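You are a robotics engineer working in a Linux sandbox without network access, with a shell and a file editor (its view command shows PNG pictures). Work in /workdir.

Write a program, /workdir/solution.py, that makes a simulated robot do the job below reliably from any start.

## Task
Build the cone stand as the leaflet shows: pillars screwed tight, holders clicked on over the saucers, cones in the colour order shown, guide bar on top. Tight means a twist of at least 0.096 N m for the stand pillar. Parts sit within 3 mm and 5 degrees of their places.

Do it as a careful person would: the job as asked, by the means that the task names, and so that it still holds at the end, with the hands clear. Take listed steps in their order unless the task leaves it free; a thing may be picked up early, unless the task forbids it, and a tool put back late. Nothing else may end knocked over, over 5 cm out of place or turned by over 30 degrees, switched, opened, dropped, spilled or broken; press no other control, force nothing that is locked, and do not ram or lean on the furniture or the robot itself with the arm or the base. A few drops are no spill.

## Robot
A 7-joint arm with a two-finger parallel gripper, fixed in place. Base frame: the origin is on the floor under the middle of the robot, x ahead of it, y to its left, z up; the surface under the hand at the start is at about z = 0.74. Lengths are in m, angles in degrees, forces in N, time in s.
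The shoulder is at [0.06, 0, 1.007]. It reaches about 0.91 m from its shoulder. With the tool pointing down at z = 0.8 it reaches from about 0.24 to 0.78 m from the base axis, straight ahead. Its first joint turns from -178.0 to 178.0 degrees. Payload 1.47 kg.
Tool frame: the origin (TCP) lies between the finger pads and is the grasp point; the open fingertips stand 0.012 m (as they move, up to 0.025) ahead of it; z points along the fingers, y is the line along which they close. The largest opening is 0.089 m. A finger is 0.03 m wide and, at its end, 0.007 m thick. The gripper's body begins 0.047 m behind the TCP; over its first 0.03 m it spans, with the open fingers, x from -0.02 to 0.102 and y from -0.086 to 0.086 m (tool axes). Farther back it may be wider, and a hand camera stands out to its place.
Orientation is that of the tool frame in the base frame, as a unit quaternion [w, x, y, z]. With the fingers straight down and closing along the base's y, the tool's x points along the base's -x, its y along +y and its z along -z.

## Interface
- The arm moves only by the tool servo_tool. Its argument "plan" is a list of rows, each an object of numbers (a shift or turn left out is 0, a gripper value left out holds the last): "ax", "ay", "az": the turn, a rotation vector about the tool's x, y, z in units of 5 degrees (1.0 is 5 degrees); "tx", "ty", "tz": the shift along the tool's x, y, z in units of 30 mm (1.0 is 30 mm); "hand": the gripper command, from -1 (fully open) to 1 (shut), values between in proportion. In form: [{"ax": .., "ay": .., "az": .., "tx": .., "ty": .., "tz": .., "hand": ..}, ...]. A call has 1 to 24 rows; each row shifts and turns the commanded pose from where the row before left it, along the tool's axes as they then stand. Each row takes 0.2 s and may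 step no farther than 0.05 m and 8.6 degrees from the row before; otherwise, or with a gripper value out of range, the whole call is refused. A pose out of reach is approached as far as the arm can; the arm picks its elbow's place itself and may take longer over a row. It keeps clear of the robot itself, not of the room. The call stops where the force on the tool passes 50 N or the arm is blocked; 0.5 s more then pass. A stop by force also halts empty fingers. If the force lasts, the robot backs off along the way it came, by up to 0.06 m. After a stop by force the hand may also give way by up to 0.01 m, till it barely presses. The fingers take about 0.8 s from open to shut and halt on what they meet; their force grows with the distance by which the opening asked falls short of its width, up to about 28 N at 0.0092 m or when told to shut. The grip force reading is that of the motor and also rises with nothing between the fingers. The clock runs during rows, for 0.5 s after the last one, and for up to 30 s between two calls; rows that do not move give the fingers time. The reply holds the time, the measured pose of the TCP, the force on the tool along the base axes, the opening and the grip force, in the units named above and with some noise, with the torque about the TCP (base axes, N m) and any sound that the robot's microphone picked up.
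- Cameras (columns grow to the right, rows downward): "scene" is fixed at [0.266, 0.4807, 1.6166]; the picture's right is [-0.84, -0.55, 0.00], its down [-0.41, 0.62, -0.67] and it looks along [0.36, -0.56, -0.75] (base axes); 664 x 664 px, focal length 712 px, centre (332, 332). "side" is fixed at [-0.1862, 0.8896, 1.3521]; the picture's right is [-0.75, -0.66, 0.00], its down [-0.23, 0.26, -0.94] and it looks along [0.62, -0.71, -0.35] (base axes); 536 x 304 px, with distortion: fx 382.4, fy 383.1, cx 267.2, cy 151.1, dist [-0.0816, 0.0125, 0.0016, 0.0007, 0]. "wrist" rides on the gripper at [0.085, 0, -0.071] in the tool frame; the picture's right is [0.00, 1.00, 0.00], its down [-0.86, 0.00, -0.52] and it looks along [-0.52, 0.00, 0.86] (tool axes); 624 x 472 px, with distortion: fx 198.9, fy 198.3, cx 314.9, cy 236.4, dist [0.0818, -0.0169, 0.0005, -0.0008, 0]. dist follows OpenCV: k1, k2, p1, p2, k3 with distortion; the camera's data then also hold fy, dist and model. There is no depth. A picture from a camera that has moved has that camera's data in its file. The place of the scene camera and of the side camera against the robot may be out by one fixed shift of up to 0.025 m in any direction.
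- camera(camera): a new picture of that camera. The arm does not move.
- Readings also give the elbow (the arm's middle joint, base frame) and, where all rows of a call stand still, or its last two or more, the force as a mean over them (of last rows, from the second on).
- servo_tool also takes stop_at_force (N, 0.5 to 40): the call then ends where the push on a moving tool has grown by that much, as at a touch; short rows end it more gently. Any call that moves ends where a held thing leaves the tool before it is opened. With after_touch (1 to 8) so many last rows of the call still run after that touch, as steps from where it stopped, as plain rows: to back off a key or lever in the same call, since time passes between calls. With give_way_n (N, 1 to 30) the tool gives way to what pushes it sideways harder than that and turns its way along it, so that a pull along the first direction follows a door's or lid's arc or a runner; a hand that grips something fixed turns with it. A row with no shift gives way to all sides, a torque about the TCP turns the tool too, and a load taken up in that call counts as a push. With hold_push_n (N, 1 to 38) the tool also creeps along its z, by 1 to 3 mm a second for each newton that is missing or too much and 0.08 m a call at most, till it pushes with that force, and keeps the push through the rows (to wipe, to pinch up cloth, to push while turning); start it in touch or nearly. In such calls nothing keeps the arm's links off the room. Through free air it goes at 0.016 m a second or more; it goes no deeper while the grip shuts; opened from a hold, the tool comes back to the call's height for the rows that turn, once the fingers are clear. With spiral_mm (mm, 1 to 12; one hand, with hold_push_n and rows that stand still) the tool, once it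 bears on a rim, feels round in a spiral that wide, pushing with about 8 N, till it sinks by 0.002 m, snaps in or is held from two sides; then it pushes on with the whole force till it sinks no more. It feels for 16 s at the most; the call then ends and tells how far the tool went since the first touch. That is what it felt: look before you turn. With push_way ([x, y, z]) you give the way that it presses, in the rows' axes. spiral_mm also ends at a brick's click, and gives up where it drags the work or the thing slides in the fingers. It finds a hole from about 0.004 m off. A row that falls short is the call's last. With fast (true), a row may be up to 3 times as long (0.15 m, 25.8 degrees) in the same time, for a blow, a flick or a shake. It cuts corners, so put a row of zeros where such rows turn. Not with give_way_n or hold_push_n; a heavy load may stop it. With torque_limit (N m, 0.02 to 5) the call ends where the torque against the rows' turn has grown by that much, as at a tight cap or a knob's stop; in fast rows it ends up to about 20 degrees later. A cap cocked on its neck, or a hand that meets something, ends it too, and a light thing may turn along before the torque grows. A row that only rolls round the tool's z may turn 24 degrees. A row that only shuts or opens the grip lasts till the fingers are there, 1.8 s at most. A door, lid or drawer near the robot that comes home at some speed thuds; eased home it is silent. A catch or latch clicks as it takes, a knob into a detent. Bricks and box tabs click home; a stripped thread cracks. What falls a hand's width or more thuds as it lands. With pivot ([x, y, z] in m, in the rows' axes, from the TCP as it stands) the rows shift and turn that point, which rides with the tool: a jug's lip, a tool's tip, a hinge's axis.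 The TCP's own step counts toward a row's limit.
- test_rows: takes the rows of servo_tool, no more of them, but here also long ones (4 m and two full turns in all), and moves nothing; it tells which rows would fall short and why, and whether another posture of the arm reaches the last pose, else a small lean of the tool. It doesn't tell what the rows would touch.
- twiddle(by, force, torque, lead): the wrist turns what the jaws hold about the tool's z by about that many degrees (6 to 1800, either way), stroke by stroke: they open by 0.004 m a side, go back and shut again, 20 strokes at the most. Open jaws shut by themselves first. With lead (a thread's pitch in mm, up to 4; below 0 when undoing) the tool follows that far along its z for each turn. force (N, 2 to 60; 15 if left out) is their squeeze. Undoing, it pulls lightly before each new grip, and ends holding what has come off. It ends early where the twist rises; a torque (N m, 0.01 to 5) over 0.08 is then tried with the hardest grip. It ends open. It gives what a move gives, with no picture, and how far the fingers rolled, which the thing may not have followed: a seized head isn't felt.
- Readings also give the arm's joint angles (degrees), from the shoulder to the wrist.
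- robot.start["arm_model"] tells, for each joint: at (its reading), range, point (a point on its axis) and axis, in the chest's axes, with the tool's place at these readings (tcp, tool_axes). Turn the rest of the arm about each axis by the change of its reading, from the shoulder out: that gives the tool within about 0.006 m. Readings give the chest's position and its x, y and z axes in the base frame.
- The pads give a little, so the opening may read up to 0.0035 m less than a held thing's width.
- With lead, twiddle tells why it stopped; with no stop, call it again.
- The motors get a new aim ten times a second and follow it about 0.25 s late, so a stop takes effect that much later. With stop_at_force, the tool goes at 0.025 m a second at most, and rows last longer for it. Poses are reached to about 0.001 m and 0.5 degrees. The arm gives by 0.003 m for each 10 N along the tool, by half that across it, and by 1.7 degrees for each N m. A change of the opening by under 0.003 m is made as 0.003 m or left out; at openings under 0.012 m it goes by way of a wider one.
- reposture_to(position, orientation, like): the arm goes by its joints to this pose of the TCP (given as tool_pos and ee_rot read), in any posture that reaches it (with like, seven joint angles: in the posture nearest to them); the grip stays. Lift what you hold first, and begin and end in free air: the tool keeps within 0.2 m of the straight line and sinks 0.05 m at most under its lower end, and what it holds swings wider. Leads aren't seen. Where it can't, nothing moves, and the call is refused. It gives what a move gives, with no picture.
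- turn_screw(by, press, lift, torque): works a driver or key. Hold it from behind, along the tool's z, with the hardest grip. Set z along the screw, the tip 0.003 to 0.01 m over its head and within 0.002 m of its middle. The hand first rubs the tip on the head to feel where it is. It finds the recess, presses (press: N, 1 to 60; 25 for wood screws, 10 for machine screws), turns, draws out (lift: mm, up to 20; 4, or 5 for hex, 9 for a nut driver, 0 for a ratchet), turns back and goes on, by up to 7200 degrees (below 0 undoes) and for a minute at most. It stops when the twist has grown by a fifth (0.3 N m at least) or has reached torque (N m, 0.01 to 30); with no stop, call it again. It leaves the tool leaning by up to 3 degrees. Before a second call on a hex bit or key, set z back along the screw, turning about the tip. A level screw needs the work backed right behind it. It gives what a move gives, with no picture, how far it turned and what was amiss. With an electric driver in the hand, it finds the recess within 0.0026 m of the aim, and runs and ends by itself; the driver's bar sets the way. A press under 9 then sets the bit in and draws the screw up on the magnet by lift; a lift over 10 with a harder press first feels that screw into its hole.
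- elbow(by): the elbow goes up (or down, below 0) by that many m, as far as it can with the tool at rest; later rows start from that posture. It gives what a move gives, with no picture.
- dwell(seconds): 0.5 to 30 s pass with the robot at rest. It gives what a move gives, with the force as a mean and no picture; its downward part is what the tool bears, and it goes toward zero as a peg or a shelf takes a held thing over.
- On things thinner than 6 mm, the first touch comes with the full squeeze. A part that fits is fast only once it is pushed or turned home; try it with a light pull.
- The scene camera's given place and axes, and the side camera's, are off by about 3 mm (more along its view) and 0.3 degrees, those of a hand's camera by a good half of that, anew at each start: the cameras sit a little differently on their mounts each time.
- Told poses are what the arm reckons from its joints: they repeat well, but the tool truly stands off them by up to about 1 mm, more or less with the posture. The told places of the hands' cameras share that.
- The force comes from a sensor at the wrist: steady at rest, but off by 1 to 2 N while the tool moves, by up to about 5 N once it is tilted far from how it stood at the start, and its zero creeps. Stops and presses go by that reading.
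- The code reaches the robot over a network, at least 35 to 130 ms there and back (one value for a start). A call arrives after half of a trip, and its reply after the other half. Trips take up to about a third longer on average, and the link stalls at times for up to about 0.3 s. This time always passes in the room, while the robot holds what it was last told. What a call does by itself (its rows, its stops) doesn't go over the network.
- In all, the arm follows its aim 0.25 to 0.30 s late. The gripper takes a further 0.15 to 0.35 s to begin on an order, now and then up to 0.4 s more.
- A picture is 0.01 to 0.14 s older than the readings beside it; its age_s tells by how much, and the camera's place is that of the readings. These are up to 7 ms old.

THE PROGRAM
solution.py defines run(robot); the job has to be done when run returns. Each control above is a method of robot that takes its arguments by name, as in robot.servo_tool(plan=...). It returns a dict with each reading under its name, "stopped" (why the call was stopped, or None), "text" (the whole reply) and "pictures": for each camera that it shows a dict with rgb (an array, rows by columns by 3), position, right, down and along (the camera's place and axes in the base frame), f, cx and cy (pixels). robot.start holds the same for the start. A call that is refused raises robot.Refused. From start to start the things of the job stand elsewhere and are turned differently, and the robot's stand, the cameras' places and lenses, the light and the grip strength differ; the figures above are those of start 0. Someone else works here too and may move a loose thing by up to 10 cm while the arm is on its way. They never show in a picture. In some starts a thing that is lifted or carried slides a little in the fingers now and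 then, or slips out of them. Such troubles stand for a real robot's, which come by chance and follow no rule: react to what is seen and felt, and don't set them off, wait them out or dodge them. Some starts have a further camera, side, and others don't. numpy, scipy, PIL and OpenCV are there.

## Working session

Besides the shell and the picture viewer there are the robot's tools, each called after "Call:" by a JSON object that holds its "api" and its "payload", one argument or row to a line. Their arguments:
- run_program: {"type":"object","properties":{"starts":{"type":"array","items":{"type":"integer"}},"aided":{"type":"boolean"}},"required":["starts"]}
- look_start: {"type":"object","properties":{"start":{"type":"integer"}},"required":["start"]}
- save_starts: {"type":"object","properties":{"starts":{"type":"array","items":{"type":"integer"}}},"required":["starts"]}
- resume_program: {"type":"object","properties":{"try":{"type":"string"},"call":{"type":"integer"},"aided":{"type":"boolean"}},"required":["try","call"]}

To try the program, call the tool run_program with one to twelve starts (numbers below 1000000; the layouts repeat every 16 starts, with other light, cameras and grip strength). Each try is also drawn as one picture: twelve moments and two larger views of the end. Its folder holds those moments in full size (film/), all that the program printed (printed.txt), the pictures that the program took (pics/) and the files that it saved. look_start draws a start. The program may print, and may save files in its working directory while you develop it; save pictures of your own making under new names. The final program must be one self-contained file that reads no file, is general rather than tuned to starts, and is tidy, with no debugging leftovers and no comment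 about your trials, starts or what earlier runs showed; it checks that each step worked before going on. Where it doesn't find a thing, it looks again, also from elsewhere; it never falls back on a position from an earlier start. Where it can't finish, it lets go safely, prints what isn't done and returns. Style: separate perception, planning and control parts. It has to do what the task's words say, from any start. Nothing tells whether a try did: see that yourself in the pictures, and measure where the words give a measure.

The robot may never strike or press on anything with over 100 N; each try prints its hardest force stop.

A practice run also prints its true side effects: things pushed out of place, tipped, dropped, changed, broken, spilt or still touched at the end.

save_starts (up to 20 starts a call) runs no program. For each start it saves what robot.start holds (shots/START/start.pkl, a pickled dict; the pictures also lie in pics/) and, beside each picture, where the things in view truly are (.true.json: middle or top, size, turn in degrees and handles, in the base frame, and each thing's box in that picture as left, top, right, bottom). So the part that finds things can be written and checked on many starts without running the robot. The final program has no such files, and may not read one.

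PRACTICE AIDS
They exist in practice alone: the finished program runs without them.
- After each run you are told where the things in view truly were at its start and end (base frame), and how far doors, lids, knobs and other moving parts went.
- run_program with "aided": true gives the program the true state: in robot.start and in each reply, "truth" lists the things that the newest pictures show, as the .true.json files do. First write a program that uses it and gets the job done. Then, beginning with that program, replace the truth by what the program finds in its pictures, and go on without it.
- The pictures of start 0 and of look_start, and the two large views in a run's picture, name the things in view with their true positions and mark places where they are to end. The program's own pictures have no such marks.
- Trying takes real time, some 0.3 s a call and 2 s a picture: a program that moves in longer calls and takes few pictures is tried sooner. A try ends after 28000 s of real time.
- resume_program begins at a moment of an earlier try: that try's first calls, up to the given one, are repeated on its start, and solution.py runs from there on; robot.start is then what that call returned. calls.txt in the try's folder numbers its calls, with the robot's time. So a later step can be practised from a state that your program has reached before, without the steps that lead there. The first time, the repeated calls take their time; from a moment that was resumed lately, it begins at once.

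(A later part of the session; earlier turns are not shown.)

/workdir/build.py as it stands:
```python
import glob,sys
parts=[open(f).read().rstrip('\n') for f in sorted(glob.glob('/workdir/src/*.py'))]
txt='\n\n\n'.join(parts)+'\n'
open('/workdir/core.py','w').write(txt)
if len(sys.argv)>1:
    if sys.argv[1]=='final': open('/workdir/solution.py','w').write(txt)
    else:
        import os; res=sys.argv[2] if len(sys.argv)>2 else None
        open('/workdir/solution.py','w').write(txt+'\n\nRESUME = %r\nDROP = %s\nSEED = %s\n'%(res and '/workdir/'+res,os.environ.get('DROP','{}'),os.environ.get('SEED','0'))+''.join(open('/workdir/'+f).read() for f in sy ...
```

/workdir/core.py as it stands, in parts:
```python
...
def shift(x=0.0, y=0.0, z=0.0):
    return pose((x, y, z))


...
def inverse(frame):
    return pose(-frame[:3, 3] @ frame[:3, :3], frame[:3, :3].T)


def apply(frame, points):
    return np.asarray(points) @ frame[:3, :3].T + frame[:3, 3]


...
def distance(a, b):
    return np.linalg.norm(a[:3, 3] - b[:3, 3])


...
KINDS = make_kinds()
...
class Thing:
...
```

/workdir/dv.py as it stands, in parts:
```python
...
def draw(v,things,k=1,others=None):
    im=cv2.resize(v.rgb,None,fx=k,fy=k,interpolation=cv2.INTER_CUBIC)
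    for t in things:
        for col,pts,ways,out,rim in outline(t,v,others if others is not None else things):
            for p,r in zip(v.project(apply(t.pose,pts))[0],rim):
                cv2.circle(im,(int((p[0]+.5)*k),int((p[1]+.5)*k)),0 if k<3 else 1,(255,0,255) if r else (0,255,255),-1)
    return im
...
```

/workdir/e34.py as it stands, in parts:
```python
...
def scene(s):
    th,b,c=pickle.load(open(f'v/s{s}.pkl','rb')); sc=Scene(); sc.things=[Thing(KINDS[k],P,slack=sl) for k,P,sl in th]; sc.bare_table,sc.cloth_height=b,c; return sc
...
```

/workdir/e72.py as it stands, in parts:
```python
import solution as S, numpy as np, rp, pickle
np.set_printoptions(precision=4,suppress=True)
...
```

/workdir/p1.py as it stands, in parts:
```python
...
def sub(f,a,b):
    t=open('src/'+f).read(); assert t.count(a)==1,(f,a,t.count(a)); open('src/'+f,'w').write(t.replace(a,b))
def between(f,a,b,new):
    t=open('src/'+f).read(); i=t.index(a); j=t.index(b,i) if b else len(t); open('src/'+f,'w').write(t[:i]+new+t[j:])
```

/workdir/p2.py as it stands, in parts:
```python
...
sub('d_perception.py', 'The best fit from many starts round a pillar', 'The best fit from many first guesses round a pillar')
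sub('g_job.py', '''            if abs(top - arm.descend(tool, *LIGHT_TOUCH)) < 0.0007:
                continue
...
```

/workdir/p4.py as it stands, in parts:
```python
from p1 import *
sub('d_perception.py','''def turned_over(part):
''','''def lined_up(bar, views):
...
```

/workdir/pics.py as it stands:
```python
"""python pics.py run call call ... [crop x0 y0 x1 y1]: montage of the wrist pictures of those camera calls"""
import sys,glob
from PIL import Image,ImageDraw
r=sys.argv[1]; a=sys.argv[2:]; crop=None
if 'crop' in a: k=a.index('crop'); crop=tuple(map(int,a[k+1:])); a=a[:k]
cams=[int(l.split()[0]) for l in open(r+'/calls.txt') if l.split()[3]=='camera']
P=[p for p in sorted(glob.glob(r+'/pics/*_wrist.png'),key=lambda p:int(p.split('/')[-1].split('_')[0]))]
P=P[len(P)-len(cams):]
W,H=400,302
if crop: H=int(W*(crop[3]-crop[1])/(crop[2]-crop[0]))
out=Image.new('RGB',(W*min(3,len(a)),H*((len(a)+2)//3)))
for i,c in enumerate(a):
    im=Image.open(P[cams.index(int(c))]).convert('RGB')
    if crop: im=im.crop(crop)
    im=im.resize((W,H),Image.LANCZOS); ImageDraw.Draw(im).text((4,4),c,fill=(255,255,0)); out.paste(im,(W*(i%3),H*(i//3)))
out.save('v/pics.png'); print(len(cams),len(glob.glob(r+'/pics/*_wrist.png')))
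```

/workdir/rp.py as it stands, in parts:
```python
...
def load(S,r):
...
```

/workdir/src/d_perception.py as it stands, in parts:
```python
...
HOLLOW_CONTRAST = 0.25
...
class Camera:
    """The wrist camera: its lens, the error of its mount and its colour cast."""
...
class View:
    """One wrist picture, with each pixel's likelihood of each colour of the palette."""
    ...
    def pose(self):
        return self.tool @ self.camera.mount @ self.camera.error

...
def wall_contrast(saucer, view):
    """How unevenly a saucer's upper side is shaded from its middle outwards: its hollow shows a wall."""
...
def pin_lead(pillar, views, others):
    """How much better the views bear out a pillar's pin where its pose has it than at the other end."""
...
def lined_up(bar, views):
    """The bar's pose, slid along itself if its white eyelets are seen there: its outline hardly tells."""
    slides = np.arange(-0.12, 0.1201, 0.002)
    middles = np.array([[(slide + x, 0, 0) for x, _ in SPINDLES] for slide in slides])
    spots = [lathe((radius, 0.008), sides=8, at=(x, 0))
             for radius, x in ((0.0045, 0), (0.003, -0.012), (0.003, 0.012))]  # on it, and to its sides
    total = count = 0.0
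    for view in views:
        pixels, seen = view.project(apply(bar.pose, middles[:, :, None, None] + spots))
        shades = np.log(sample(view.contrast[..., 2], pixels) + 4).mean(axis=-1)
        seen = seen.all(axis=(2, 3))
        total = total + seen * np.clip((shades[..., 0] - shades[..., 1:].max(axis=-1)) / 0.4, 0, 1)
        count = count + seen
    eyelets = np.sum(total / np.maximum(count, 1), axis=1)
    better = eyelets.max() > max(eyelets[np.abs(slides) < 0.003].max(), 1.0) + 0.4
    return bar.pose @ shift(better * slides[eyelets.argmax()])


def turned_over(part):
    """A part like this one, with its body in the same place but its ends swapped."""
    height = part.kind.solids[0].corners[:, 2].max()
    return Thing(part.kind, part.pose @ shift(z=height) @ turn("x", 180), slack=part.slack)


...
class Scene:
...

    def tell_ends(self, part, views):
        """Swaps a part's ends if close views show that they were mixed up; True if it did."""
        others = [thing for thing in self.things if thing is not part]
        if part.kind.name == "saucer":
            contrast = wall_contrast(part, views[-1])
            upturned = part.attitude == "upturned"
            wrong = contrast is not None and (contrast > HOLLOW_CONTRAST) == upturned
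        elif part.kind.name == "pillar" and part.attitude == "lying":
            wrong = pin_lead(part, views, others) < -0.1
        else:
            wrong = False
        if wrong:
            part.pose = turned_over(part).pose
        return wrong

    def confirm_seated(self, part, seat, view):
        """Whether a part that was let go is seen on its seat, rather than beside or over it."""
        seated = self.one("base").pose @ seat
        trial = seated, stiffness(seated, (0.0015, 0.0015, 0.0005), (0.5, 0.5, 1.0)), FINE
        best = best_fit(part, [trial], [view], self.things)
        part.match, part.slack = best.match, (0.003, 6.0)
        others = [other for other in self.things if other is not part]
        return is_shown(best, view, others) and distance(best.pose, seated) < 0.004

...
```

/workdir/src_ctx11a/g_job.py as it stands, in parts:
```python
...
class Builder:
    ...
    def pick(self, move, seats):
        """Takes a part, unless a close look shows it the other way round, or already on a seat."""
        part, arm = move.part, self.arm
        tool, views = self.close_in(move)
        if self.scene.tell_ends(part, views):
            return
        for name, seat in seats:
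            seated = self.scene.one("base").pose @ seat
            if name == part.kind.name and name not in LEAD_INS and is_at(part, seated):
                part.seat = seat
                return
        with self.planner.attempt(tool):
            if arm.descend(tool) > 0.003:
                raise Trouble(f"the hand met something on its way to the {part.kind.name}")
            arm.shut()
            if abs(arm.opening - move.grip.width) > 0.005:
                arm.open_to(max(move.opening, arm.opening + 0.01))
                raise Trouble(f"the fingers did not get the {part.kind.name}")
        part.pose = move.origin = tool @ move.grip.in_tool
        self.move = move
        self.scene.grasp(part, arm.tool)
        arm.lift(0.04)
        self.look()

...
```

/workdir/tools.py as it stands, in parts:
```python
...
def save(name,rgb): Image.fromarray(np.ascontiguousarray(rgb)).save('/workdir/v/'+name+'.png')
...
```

```bash
cd /workdir && cat > e75.py <<'EOF'
from dv import *
import pickle,glob,re,os
from multiprocessing import Pool
def view(f):
    d=pickle.load(open(f,'rb'))
    cam=Camera(d['pic'],d['tool']); cam.error,cam.mount,cam.table_colour=d['error'],d['mount'],d['table']
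    return d,cam
def job(r):
    out=[]
    F=sorted(glob.glob(r+'/v[0-9]*.pkl'))
    rng=np.random.default_rng(0)
    for f in F:
        try: d=pickle.load(open(f,'rb'))
        except Exception: continue
        if 'things' not in d or not d.get('truth'): continue
        B=[t for t in d['things'] if t[0]=='bar' and t[3] is None and not t[4]]
        T=[t for t in d['truth'] if 'bar' in t['name']]
        if not B or not T: continue
        b=Thing(KINDS['bar'],B[0][1])
        if np.linalg.norm(b.middle-d['tcp'])>0.17: continue
        try:
            d,cam=view(f); v=View(cam,d['pic'],d['tcp'],d['opening'])
        except Exception as e: continue
        err=apply(inverse(b.pose),np.array(T[0]['centre']))-b.kind.middle
        res=[]
        for dx in (0,-.075,.075,rng.uniform(-.1,.1)):
            c=Thing(b.kind,b.pose@shift(dx)); res.append(apply(inverse(b.pose),lined_up(c,[v])[:3,3])[0]-err[0])
        out.append((f,err,res,b.tilt,np.linalg.norm((b.middle-d['tcp'])[:2])))
    return out
R=[r for r in sorted(glob.glob('runs/*_start*')) if os.path.exists(r+'/log.txt')][-90:]
with Pool(2) as p: A=sum(p.map(job,R),[])
pickle.dump(A,open('e75.pkl','wb'))
print(len(A))
near=[a for a in A if np.abs(a[1][1:]).max()<0.005]
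E=np.abs([a[2] for a in near]); print(len(near),(E>0.008).sum(0))
over=[a for a in near if a[4]<0.06]; E=np.abs([a[2] for a in over]); print('over',len(over),(E>0.008).sum(0))
for a in near:
    if abs(a[2][0])>0.008 or abs(a[1][0])>0.006 or (a[4]<0.06 and np.abs(a[2]).max()>0.008): print(a[0],(a[1]*1000).round(),(np.array(a[2])*1000).round(),round(a[3]),round(a[4],3))
EOF
time python e75.py 2>&1 | tail -40
```

```text
169
167 [ 1 55 47 46]
over 78 [0 5 6 4]
runs/030_start14/v035.pkl [-0. -2. -1.] [  0. -75.  75.  63.] 87 0.042
runs/030_start14/v042.pkl [ 0.  1. -0.] [ -0. -75.  -1.   0.] 89 0.044
runs/031_start14/v014.pkl [ 0. -0.  1.] [ -0. -75.  75. -46.] 90 0.054
runs/031_start14/v021.pkl [ 0. -1.  0.] [ -0. -75.  75. -92.] 0 0.044
runs/039_start51/v038.pkl [0. 0. 0.] [ 72. -75. 147. 147.] 1 0.131
runs/040_start76/v139.pkl [ 1.  0. -1.] [ -1. -76.  74.  70.] 90 0.045
runs/044_start80/v135.pkl [-0.  1. -1.] [ 0. -1. 75. -1.] 0 0.003
runs/044_start81/v117.pkl [-1. -1. -0.] [ 1. -2. 76. -2.] 0 0.003
real	0m21.463s
user	0m17.241s
sys	0m4.636s
```

```bash
cd /workdir && cat > e76.py <<'EOF'
from dv import *
import pickle
from PIL import Image
ims=[]
for f in ('runs/039_start51/v038.pkl','runs/031_start14/v021.pkl','runs/044_start80/v135.pkl'):
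    d=pickle.load(open(f,'rb'))
    cam=Camera(d['pic'],d['tool']); cam.error,cam.mount,cam.table_colour=d['error'],d['mount'],d['table']
    v=View(cam,d['pic'],d['tcp'],d['opening']); b=Thing(KINDS['bar'],[t for t in d['things'] if t[0]=='bar'][0][1])
    ims.append(draw(v,[b])[:400,100:530])
Image.fromarray(np.hstack(ims)).save('v/a.png')
EOF
python e76.py
```

```text
(no output)
```

View /workdir/v/a.png

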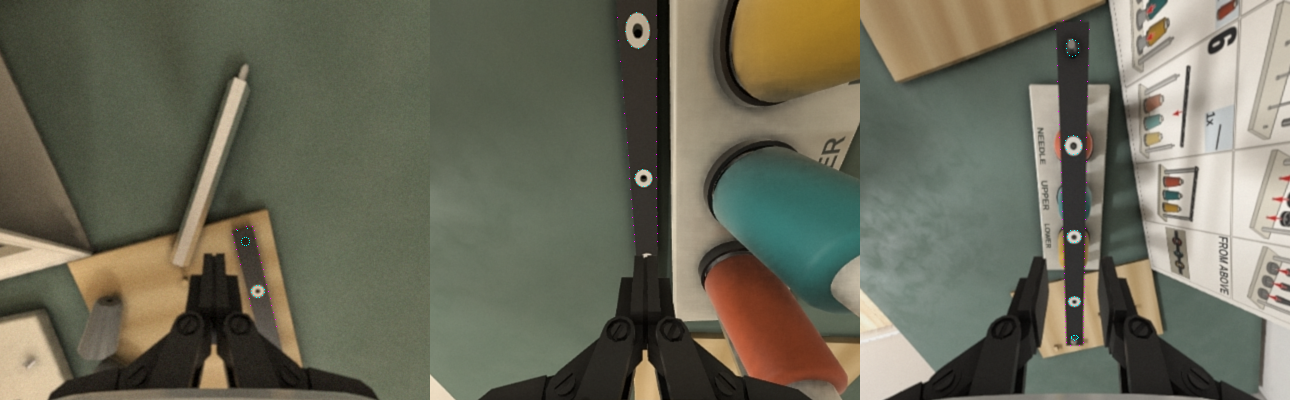

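```bash
cd /workdir && cat > p5.py <<'EOF'
from p1 import *
sub('d_perception.py','''    """The bar's pose, slid along itself if its white eyelets are seen there: its outline hardly tells."""
''','''    """The bar's pose, slid along itself to where all its eyelets show; its outline hardly tells."""
''')
sub('d_perception.py','''.max(), 1.0) + 0.4''','''.max(), 2.0) + 0.4''')
between('d_perception.py','    def tell_ends(self','    def confirm_seated','''    def mend_mix_up(self, part, views):
        """Mends a part's pose if close views show its ends or eyelets mixed up; True if they do."""
        others, mended = [thing for thing in self.things if thing is not part], turned_over(part).pose
        if part.kind.name == "saucer":
            contrast = wall_contrast(part, views[-1])
            upturned = part.attitude == "upturned"
            wrong = contrast is not None and (contrast > HOLLOW_CONTRAST) == upturned
        elif part.kind.name == "pillar" and part.attitude == "lying":
            wrong = pin_lead(part, views, others) < -0.1
        elif part.kind.name == "bar":
            mended = lined_up(part, views)
            wrong = distance(mended, part.pose) > 0.009
        else:
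            wrong = False
        if wrong:
            part.pose = mended
        return wrong

''')
sub('g_job.py','self.scene.tell_ends(part, views)','self.scene.mend_mix_up(part, views)')
sub('g_job.py','"""Takes a part, unless a close look shows it the other way round, or already on a seat."""','"""Takes a part, unless a close look shows it to lie otherwise, or already on a seat."""')
EOF
python p5.py && grep -n tell_ends dev*.py src/*; python build.py && python e75.py | head -3 && sed -i 's/^import solution as S/import core as S/' e72.py && python e72.py | grep -A4 "^bar" | tail -5
```

```text
dev.py:74:_wrap(Scene, 'tell_ends', after=_side)
169
167 [ 0 66 68 66]
over 78 [0 5 7 5]
bar [ 0.621  -0.0953  0.744 ] 0.0059325513454690035 0.3475568478335256 0.3204782610563897 (0.0003, 0.1) 173.89349144634448
[ 0.6502 -0.0975  0.8768] [ 0.6543 -0.0984  0.8072]
True [ 0.6191 -0.0948  0.744 ] 0.13968053221060292
True [ 0.619  -0.0945  0.744 ] 0.11634505784777831
-0.075 survey [ 0.6904 -0.1028  0.744 ] 0.355 0.32
```

```bash
cd /workdir && sed -i "s/'tell_ends'/'mend_mix_up'/" dev.py && python build.py final && cp solution.py final_v5.py && awk 'length>106' solution.py | head; python -m pyflakes solution.py 2>&1 | head -3
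```

```text
python3.13: No module named pyflakes
```

Call:
{"api": "run_program", "payload": {
  "starts": [142,143,144,145,146,156],
  "aided": false
}}

```text
start 142: the program ran to its end; ended at 1169 s after 523 calls; force stops 1, the hardest at 50 N; side effects: none; picture: runs/066_start142/film.png
truly, at the start (base frame, m): cone stand base middle [0.556, -0.032, 0.774], turned 95.0 degrees; cone saucer middle [0.488, 0.199, 0.755], turned 17.0 degrees; overlocker cone middle [0.807, 0.403, 0.763], turned -36.0 degrees; cone saucer middle [0.578, 0.227, 0.755], turned 45.0 degrees; overlocker cone middle [0.474, 0.324, 0.799], turned -159.0 degrees; cone saucer middle [0.712, 0.2, 0.755], turned 90.0 degrees; overlocker cone middle [0.622, 0.326, 0.799], turned 2.0 degrees; thread guide bar middle [0.617, -0.405, 0.761], turned 0.0 degrees; stand pillar middle [0.637, -0.335, 0.839], turned 90.0 degrees; stand pillar middle [0.717, -0.335, 0.839], turned 90.0 degrees; cone holder middle [0.627, -0.278, 0.764], turned -93.0 degrees; cone holder middle [0.587, -0.344, 0.764], turned -78.0 degrees; cone holder middle [0.65, -0.18, 0.755], turned 140.0 degrees; pillar parts board middle [0.617, -0.33, 0.749], turned -90.0 degrees
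truly, at the end (base frame, m): cone stand base middle [0.556, -0.032, 0.774], turned 95.0 degrees; cone saucer middle [0.559, -0.107, 0.762], turned -33.0 degrees; overlocker cone middle [0.559, -0.106, 0.81], turned 110.0 degrees; cone saucer middle [0.551, -0.032, 0.762], turned -20.0 degrees; overlocker cone middle [0.553, -0.032, 0.81], turned 153.0 degrees; cone saucer middle [0.545, 0.042, 0.762], turned -177.0 degrees; overlocker cone middle [0.545, 0.042, 0.81], turned 37.0 degrees; thread guide bar middle [0.552, -0.032, 0.925], turned -85.0 degrees; stand pillar middle [0.563, -0.16, 0.846], turned 130.0 degrees; stand pillar middle [0.54, 0.095, 0.846], turned 101.0 degrees; cone holder middle [0.552, -0.032, 0.785], turned -101.0 degrees; cone holder middle [0.558, -0.107, 0.785], turned 17.0 degrees; cone holder middle [0.545, 0.042, 0.785], turned 9.0 degrees; cone stand leaflet middle [0.862, -0.039, 0.873], turned -90.0 degrees
Setback: a move was stopped: stopped in row 8: the held thing left the tool; the commanded pose is now the measured one.
Setback: the holder has left its place.
The cone stand is built.

start 143: the program ran to its end; ended at 1082 s after 470 calls; force stops 0; side effects: none; picture: runs/066_start143/film.png
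truly, at the start (base frame, m): cone stand base middle [0.578, 0.061, 0.774], turned 8.0 degrees; cone saucer middle [0.485, 0.293, 0.755], turned 66.0 degrees; overlocker cone middle [0.755, 0.391, 0.799], turned 164.0 degrees; cone saucer middle [0.614, 0.292, 0.755], turned 91.0 degrees; overlocker cone middle [0.496, 0.389, 0.799], turned -138.0 degrees; cone saucer middle [0.709, 0.294, 0.755], turned 91.0 degrees; overlocker cone middle [0.653, 0.493, 0.768], turned 179.0 degrees; thread guide bar middle [0.617, -0.305, 0.761], turned 0.0 degrees; stand pillar middle [0.637, -0.235, 0.839], turned 90.0 degrees; stand pillar middle [0.717, -0.235, 0.839], turned 90.0 degrees; cone holder middle [0.566, -0.096, 0.755], turned 141.0 degrees; cone holder middle [0.577, -0.2, 0.764], turned -126.0 degrees; cone holder middle [0.525, -0.065, 0.755], turned -14.0 degrees
truly, at the end (base frame, m): cone stand base middle [0.578, 0.061, 0.774], turned 8.0 degrees; cone saucer middle [0.652, 0.078, 0.762], turned -5.0 degrees; overlocker cone middle [0.504, 0.055, 0.81], turned 8.0 degrees; cone saucer middle [0.503, 0.056, 0.762], turned -153.0 degrees; overlocker cone middle [0.579, 0.065, 0.81], turned 173.0 degrees; cone saucer middle [0.578, 0.066, 0.762], turned 60.0 degrees; overlocker cone middle [0.653, 0.077, 0.81], turned -51.0 degrees; thread guide bar middle [0.578, 0.066, 0.925], turned 8.0 degrees; stand pillar middle [0.451, 0.047, 0.846], turned 104.0 degrees; stand pillar middle [0.704, 0.084, 0.846], turned 105.0 degrees; cone holder middle [0.652, 0.077, 0.785], turned 88.0 degrees; cone holder middle [0.503, 0.055, 0.785], turned -69.0 degrees; cone holder middle [0.578, 0.066, 0.785], turned 103.0 degrees; cone stand leaflet middle [0.862,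 0.061, 0.873], turned -90.0 degrees; cone parts board middle [0.613, 0.342, 0.744], turned -89.0 degrees
Setback: the yellow cone has left its place.
The cone stand is built.

start 144: the program ran to its end; ended at 1021 s after 447 calls; force stops 1, the hardest at 50 N; side effects: none; picture: runs/066_start144/film.png
truly, at the start (base frame, m): cone stand base middle [0.646, -0.101, 0.774], turned -96.0 degrees; cone saucer middle [0.468, 0.174, 0.754], turned -169.0 degrees; overlocker cone middle [0.711, 0.288, 0.799], turned -75.0 degrees; cone saucer middle [0.619, 0.17, 0.755], turned -109.0 degrees; overlocker cone middle [0.546, 0.261, 0.799], turned 91.0 degrees; cone saucer middle [0.712, 0.15, 0.755], turned 90.0 degrees; overlocker cone middle [0.617, 0.25, 0.799], turned 90.0 degrees; thread guide bar middle [0.617, -0.455, 0.761], turned 0.0 degrees; stand pillar middle [0.637, -0.385, 0.839], turned 90.0 degrees; stand pillar middle [0.717, -0.385, 0.839], turned 90.0 degrees; cone holder middle [0.554, -0.373, 0.764], turned -87.0 degrees; cone holder middle [0.489, -0.345, 0.764], turned -175.0 degrees; cone holder middle [0.538, -0.239, 0.755], turned 45.0 degrees; pillar parts board middle [0.617, -0.38, 0.749], turned -90.0 degrees
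truly, at the end (base frame, m): cone stand base middle [0.646, -0.101, 0.774], turned -96.0 degrees; cone saucer middle [0.642, -0.175, 0.762], turned -43.0 degrees; overlocker cone middle [0.659, -0.027, 0.81], turned -60.0 degrees; cone saucer middle [0.652, -0.101, 0.762], turned -178.0 degrees; overlocker cone middle [0.651, -0.101, 0.81], turned 71.0 degrees; cone saucer middle [0.66, -0.026, 0.762], turned 116.0 degrees; overlocker cone middle [0.642, -0.176, 0.81], turned 11.0 degrees; thread guide bar middle [0.652, -0.1, 0.925], turned -96.0 degrees; stand pillar middle [0.665, 0.026, 0.846], turned 164.0 degrees; stand pillar middle [0.637, -0.228, 0.846], turned 77.0 degrees; cone holder middle [0.651, -0.101, 0.785], turned 50.0 degrees; cone holder middle [0.659, -0.027, 0.785], turned 98.0 degrees; cone holder middle [0.643, -0.176, 0.785], turned 159.0 degrees; cone stand leaflet middle [0.862, -0.089, 0.873], turned -90.0 degrees
Setback: a move was stopped: stopped in row 5: the held thing left the tool; the commanded pose is now the measured one.
Setback: a move was stopped: stopped in row 10: the held thing left the tool; the commanded pose is now the measured one.
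The cone stand is built.

start 145: the program ran to its end; ended at 1212 s after 516 calls; force stops 0; side effects: none; picture: runs/066_start145/film.png
truly, at the start (base frame, m): cone stand base middle [0.625, -0.085, 0.774], turned 91.0 degrees; cone saucer middle [0.469, 0.21, 0.755], turned -62.0 degrees; overlocker cone middle [0.704, 0.279, 0.799], turned 50.0 degrees; cone saucer middle [0.575, 0.146, 0.755], turned 91.0 degrees; overlocker cone middle [0.413, 0.362, 0.763], turned 43.0 degrees; cone saucer middle [0.69, 0.146, 0.755], turned -60.0 degrees; overlocker cone middle [0.555, 0.253, 0.799], turned 173.0 degrees; thread guide bar middle [0.617, -0.455, 0.761], turned 0.0 degrees; stand pillar middle [0.637, -0.385, 0.839], turned 90.0 degrees; stand pillar middle [0.717, -0.385, 0.839], turned 90.0 degrees; cone holder middle [0.67, -0.329, 0.764], turned -124.0 degrees; cone holder middle [0.517, -0.242, 0.755], turned 60.0 degrees; cone holder middle [0.564, -0.367, 0.764], turned 120.0 degrees; pillar parts board middle [0.617, -0.38, 0.749], turned -90.0 degrees
truly, at the end (base frame, m): cone stand base middle [0.624, -0.085, 0.774], turned 91.0 degrees; cone saucer middle [0.618, -0.01, 0.762], turned 16.0 degrees; overlocker cone middle [0.62, -0.159, 0.81], turned 1.0 degrees; cone saucer middle [0.621, -0.16, 0.762], turned 0.0 degrees; overlocker cone middle [0.621, -0.085, 0.81], turned -40.0 degrees; cone saucer middle [0.62, -0.084, 0.762], turned -117.0 degrees; overlocker cone middle [0.619, -0.01, 0.81], turned -153.0 degrees; thread guide bar middle [0.62, -0.084, 0.925], turned -89.0 degrees; stand pillar middle [0.621, -0.213, 0.846], turned 140.0 degrees; stand pillar middle [0.618, 0.043, 0.846], turned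 156.0 degrees; cone holder middle [0.62, -0.16, 0.785], turned -126.0 degrees; cone holder middle [0.619, -0.085, 0.785], turned -166.0 degrees; cone holder middle [0.619, -0.01, 0.785], turned -39.0 degrees; cone stand leaflet middle [0.862, -0.09, 0.873], turned -90.0 degrees
Setback: a move was stopped: stopped in row 5: the held thing left the tool; the commanded pose is now the measured one.
Setback: a move was stopped: stopped in row 8: the held thing left the tool; the commanded pose is now the measured one.
The cone stand is built.

start 146: the program ran to its end; ended at 1200 s after 539 calls; force stops 0; side effects: sample was pushed out of place; picture: runs/066_start146/film.png
truly, at the start (base frame, m): cone stand base middle [0.55, 0.011, 0.774], turned 8.0 degrees; cone saucer middle [0.509, 0.161, 0.755], turned -123.0 degrees; overlocker cone middle [0.773, 0.397, 0.763], turned 115.0 degrees; cone saucer middle [0.603, 0.212, 0.755], turned -102.0 degrees; overlocker cone middle [0.514, 0.333, 0.799], turned 38.0 degrees; cone saucer middle [0.694, 0.191, 0.755], turned 91.0 degrees; overlocker cone middle [0.608, 0.337, 0.799], turned 41.0 degrees; thread guide bar middle [0.617, -0.405, 0.761], turned 0.0 degrees; stand pillar middle [0.637, -0.335, 0.839], turned 90.0 degrees; stand pillar middle [0.717, -0.335, 0.839], turned 90.0 degrees; cone holder middle [0.686, -0.174, 0.755], turned 92.0 degrees; cone holder middle [0.519, -0.351, 0.764], turned -143.0 degrees; cone holder middle [0.656, -0.292, 0.764], turned -98.0 degrees; cone parts board middle [0.598, 0.239, 0.744], turned -89.0 degrees; cone stand leaflet middle [0.862, -0.039, 0.873], turned -90.0 degrees
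truly, at the end (base frame, m): cone stand base middle [0.55, 0.011, 0.774], turned 8.0 degrees; cone saucer middle [0.549, 0.016, 0.762], turned -150.0 degrees; overlocker cone middle [0.475, 0.006, 0.81], turned -45.0 degrees; cone saucer middle [0.624, 0.026, 0.762], turned -161.0 degrees; overlocker cone middle [0.55, 0.015, 0.81], turned -6.0 degrees; cone saucer middle [0.476, 0.006, 0.762], turned 82.0 degrees; overlocker cone middle [0.624, 0.025, 0.81], turned -14.0 degrees; thread guide bar middle [0.549, 0.015, 0.925], turned 8.0 degrees; stand pillar middle [0.422, -0.002, 0.846], turned 146.0 degrees; stand pillar middle [0.676, 0.033, 0.846], turned 102.0 degrees; cone holder middle [0.549, 0.015, 0.785], turned -42.0 degrees; cone holder middle [0.624, 0.025, 0.785], turned 110.0 degrees; cone holder middle [0.475, 0.005, 0.785], turned 74.0 degrees; cone stand leaflet middle [0.862, -0.039, 0.873], turned -90.0 degrees; cone parts board middle [0.598, 0.239, 0.744], turned -89.0 degrees
The cone stand is built.

start 156: the program ran to its end; ended at 2993 s after 1240 calls; force stops 0; side effects: stand holder0 is still touched; picture: runs/066_start156/film.png
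truly, at the start (base frame, m): cone stand base middle [0.581, 0.082, 0.774], turned 168.0 degrees; cone saucer middle [0.489, 0.297, 0.755], turned -44.0 degrees; overlocker cone middle [0.728, 0.382, 0.799], turned -142.0 degrees; cone saucer middle [0.629, 0.292, 0.755], turned 121.0 degrees; overlocker cone middle [0.522, 0.4, 0.799], turned 90.0 degrees; cone saucer middle [0.712, 0.3, 0.755], turned 90.0 degrees; overlocker cone middle [0.617, 0.378, 0.799], turned -1.0 degrees; thread guide bar middle [0.617, -0.305, 0.761], turned 0.0 degrees; stand pillar middle [0.637, -0.235, 0.839], turned 90.0 degrees; stand pillar middle [0.717, -0.235, 0.839], turned 90.0 degrees; cone holder middle [0.628, -0.149, 0.764], turned -88.0 degrees; cone holder middle [0.704, -0.178, 0.764], turned 143.0 degrees; cone holder middle [0.543, -0.253, 0.764], turned -72.0 degrees
truly, at the end (base frame, m): cone stand base middle [0.581, 0.082, 0.774], turned 168.0 degrees; cone saucer middle [0.653, 0.061, 0.762], turned -47.0 degrees; overlocker cone middle [0.728, 0.382, 0.799], turned -142.0 degrees; cone saucer middle [0.58, 0.077, 0.762], turned 157.0 degrees; overlocker cone middle [0.522, 0.4, 0.799], turned 90.0 degrees; cone saucer middle [0.506, 0.092, 0.762], turned 174.0 degrees; overlocker cone middle [0.617, 0.378, 0.799], turned -1.0 degrees; thread guide bar middle [0.617, -0.305, 0.761], turned 0.0 degrees; stand pillar middle [0.705, 0.051, 0.846], turned 101.0 degrees; stand pillar middle [0.455, 0.103, 0.846], turned 111.0 degrees; cone holder middle [0.171, -0.095, 0.75], turned 176.0 degrees; cone holder middle [0.58, 0.077, 0.785], turned -109.0 degrees; cone holder middle [0.653, 0.062, 0.785], turned 60.0 degrees; cone stand leaflet middle [0.862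, 0.061, 0.873], turned -90.0 degrees; cone parts board middle [0.617, 0.35, 0.744], turned -90.0 degrees; pillar parts board middle [0.617, -0.23, 0.749], turned -90.0 degrees
Setback: a move was stopped: stopped in row 22: the held thing left the tool; the commanded pose is now the measured one.
Setback: no part for the next step is found within reach.
Setback: no part for the next step is found within reach.
Setback: no part for the next step is found within reach.
Setback: no part for the next step is found within reach.
Setback: no part for the next step is found within reach.
Setback: no part for the next step is found within reach.
Setback: no part for the next step is found within reach.
Setback: no part for the next step is found within reach.
Setback: no part for the next step is found within reach.
Setback: no part for the next step is found within reach.
Setback: no part for the next step is found within reach.
Setback: no part for the next step is found within reach.
Setback: no part for the next step is found within reach.
Setback: no part for the next step is found within reach.
Setback: no part for the next step is found within reach.
Setback: no part for the next step is found within reach.
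Setback: no part for the next step is found within reach.
Setback: no part for the next step is found within reach.
Setback: no part for the next step is found within reach.
Setback: no part for the next step is found within reach.
Setback: no part for the next step is found within reach.
Setback: no part for the next step is found within reach.
Setback: no part for the next step is found within reach.
Setback: no part for the next step is found within reach.
Setback: no part for the next step is found within reach.
Setback: no part for the next step is found within reach.
Setback: no part for the next step is found within reach.
Setback: no part for the next step is found within reach.
Setback: no part for the next step is found within reach.
Setback: no part for the next step is found within reach.
Stopped: no part for the next step is found within reach. Not mounted: holder, red cone, teal cone, yellow cone, bar.
```

View /workdir/runs/066_start146/film.png

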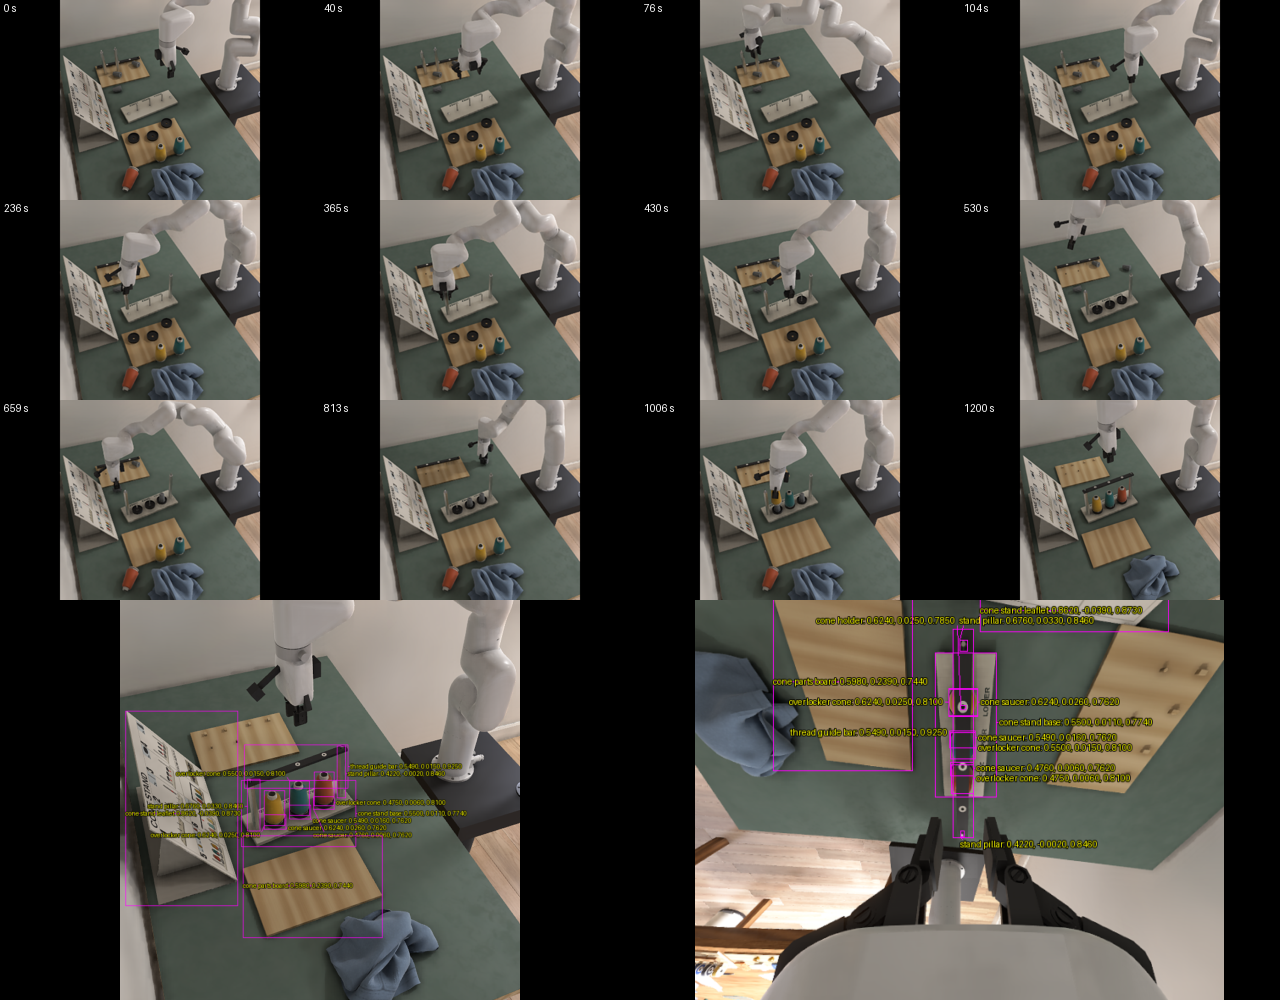

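View /workdir/runs/066_start156/film.png

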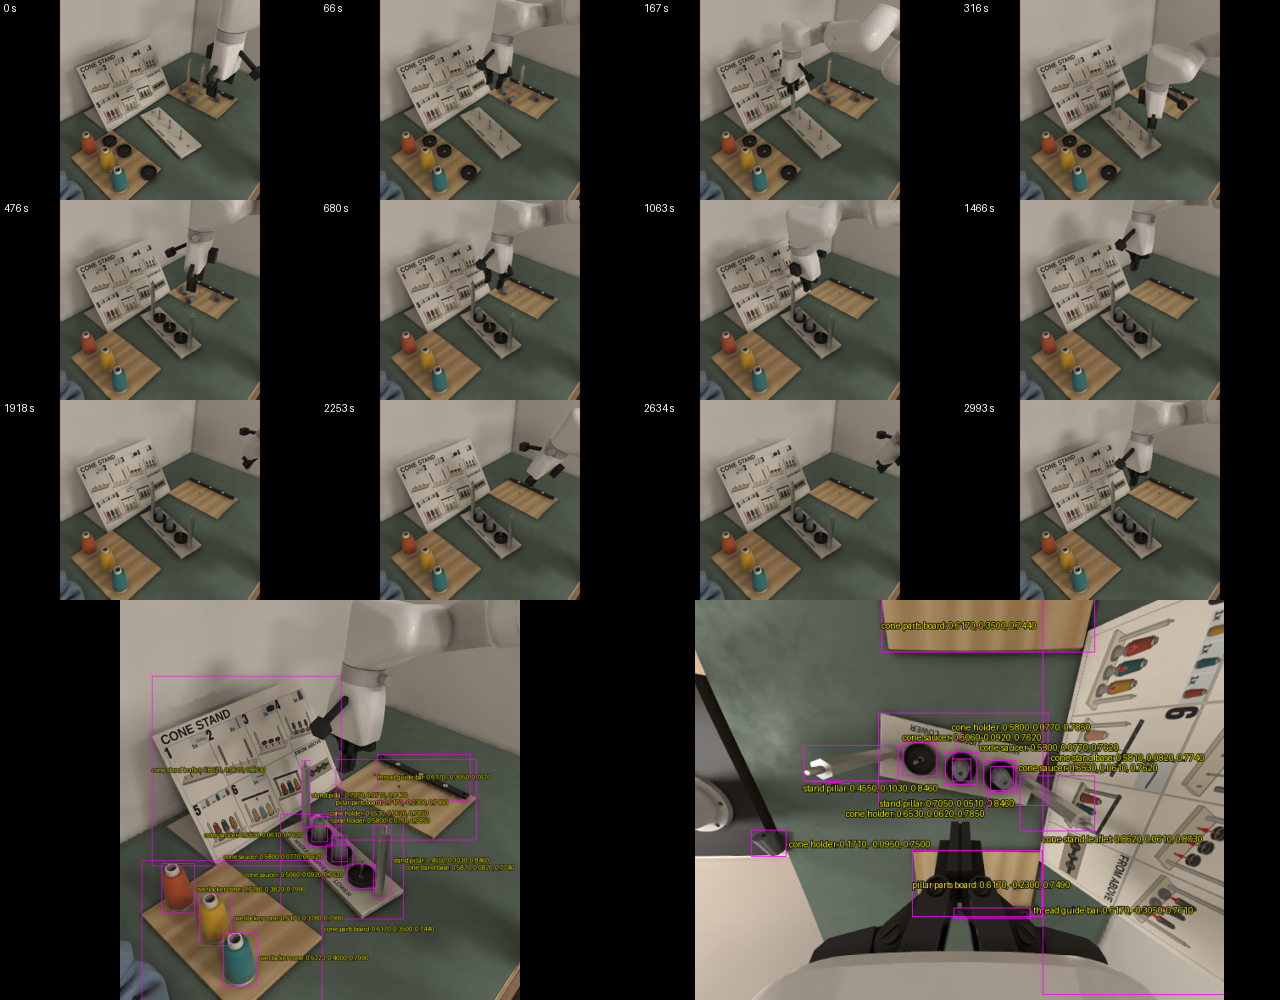

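```bash
cd /workdir && awk '$2>1000' runs/066_start146/calls.txt | awk '{printf "%s:%s:%s ",$1,$2,substr($4,1,3)}'; echo; C=$(awk '$2>1010 && $4=="camera"{printf "%s ",$1}' runs/066_start146/calls.txt | cut -d' ' -f1-12); python pics.py runs/066_start146 $C
```

```text
431:1003.6:ser 432:1003.7:cam 433:1006.5:ser 434:1006.5:cam 435:1011.9:ser 436:1013.1:ser 437:1015.0:ser 438:1015.0:cam 439:1016.9:ser 440:1022.0:ser 441:1023.7:ser 442:1023.8:cam 443:1025.5:ser 444:1025.6:cam 445:1026.7:ser 446:1027.5:ser 447:1028.4:ser 448:1031.8:ser 449:1033.6:ser 450:1036.4:ser 451:1036.5:cam 452:1041.9:ser 453:1042.9:ser 454:1043.0:cam 455:1045.6:ser 456:1045.7:cam 457:1047.6:ser 458:1049.0:ser 459:1050.8:ser 460:1056.5:ser 461:1057.9:ser 462:1058.0:cam 463:1060.8:ser 464:1060.9:cam 465:1063.7:ser 466:1063.8:cam 467:1066.9:ser 468:1067.0:cam 469:1071.0:ser 470:1071.1:cam 471:1075.1:ser 472:1075.2:cam 473:1085.3:ser 474:1088.6:rep 475:1089.5:ser 476:1094.8:ser 477:1096.2:ser 478:1096.3:cam 479:1098.0:ser 480:1098.1:cam 481:1099.1:ser 482:1100.0:ser 483:1100.8:ser 484:1104.2:ser 485:1106.2:ser 486:1109.1:ser 487:1109.2:cam 488:1114.7:ser 489:1115.5:ser 490:1115.6:cam 491:1118.2:ser 492:1118.3:cam 493:1120.2:ser 494:1121.4:ser 495:1123.2:ser 496:1124.8:ser 497:1129.4:ser 498:1129.5:cam 499:1131.2:ser 500:1131.3:cam 501:1134.9:ser 502:1137.1:ser 503:1139.9:ser 504:1140.0:cam 505:1145.5:ser 506:1148.3:ser 507:1148.4:cam 508:1151.1:ser 509:1151.2:cam 510:1156.5:ser 511:1157.8:ser 512:1159.7:ser 513:1159.8:cam 514:1161.4:ser 515:1166.5:ser 516:1167.4:ser 517:1167.5:cam 518:1169.3:ser 519:1169.4:cam 520:1170.5:ser 521:1173.9:ser 522:1175.4:ser 523:1178.2:ser 524:1178.3:cam 525:1183.3:ser 526:1183.4:cam 527:1186.4:ser 528:1187.2:ser 529:1188.0:ser 530:1188.9:ser 531:1189.0:cam 532:1190.2:ser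 533:1191.1:ser 534:1191.9:ser 535:1194.7:ser 536:1196.0:ser 537:1197.8:ser 538:1197.9:cam 539:1199.6:ser 
146 147
```

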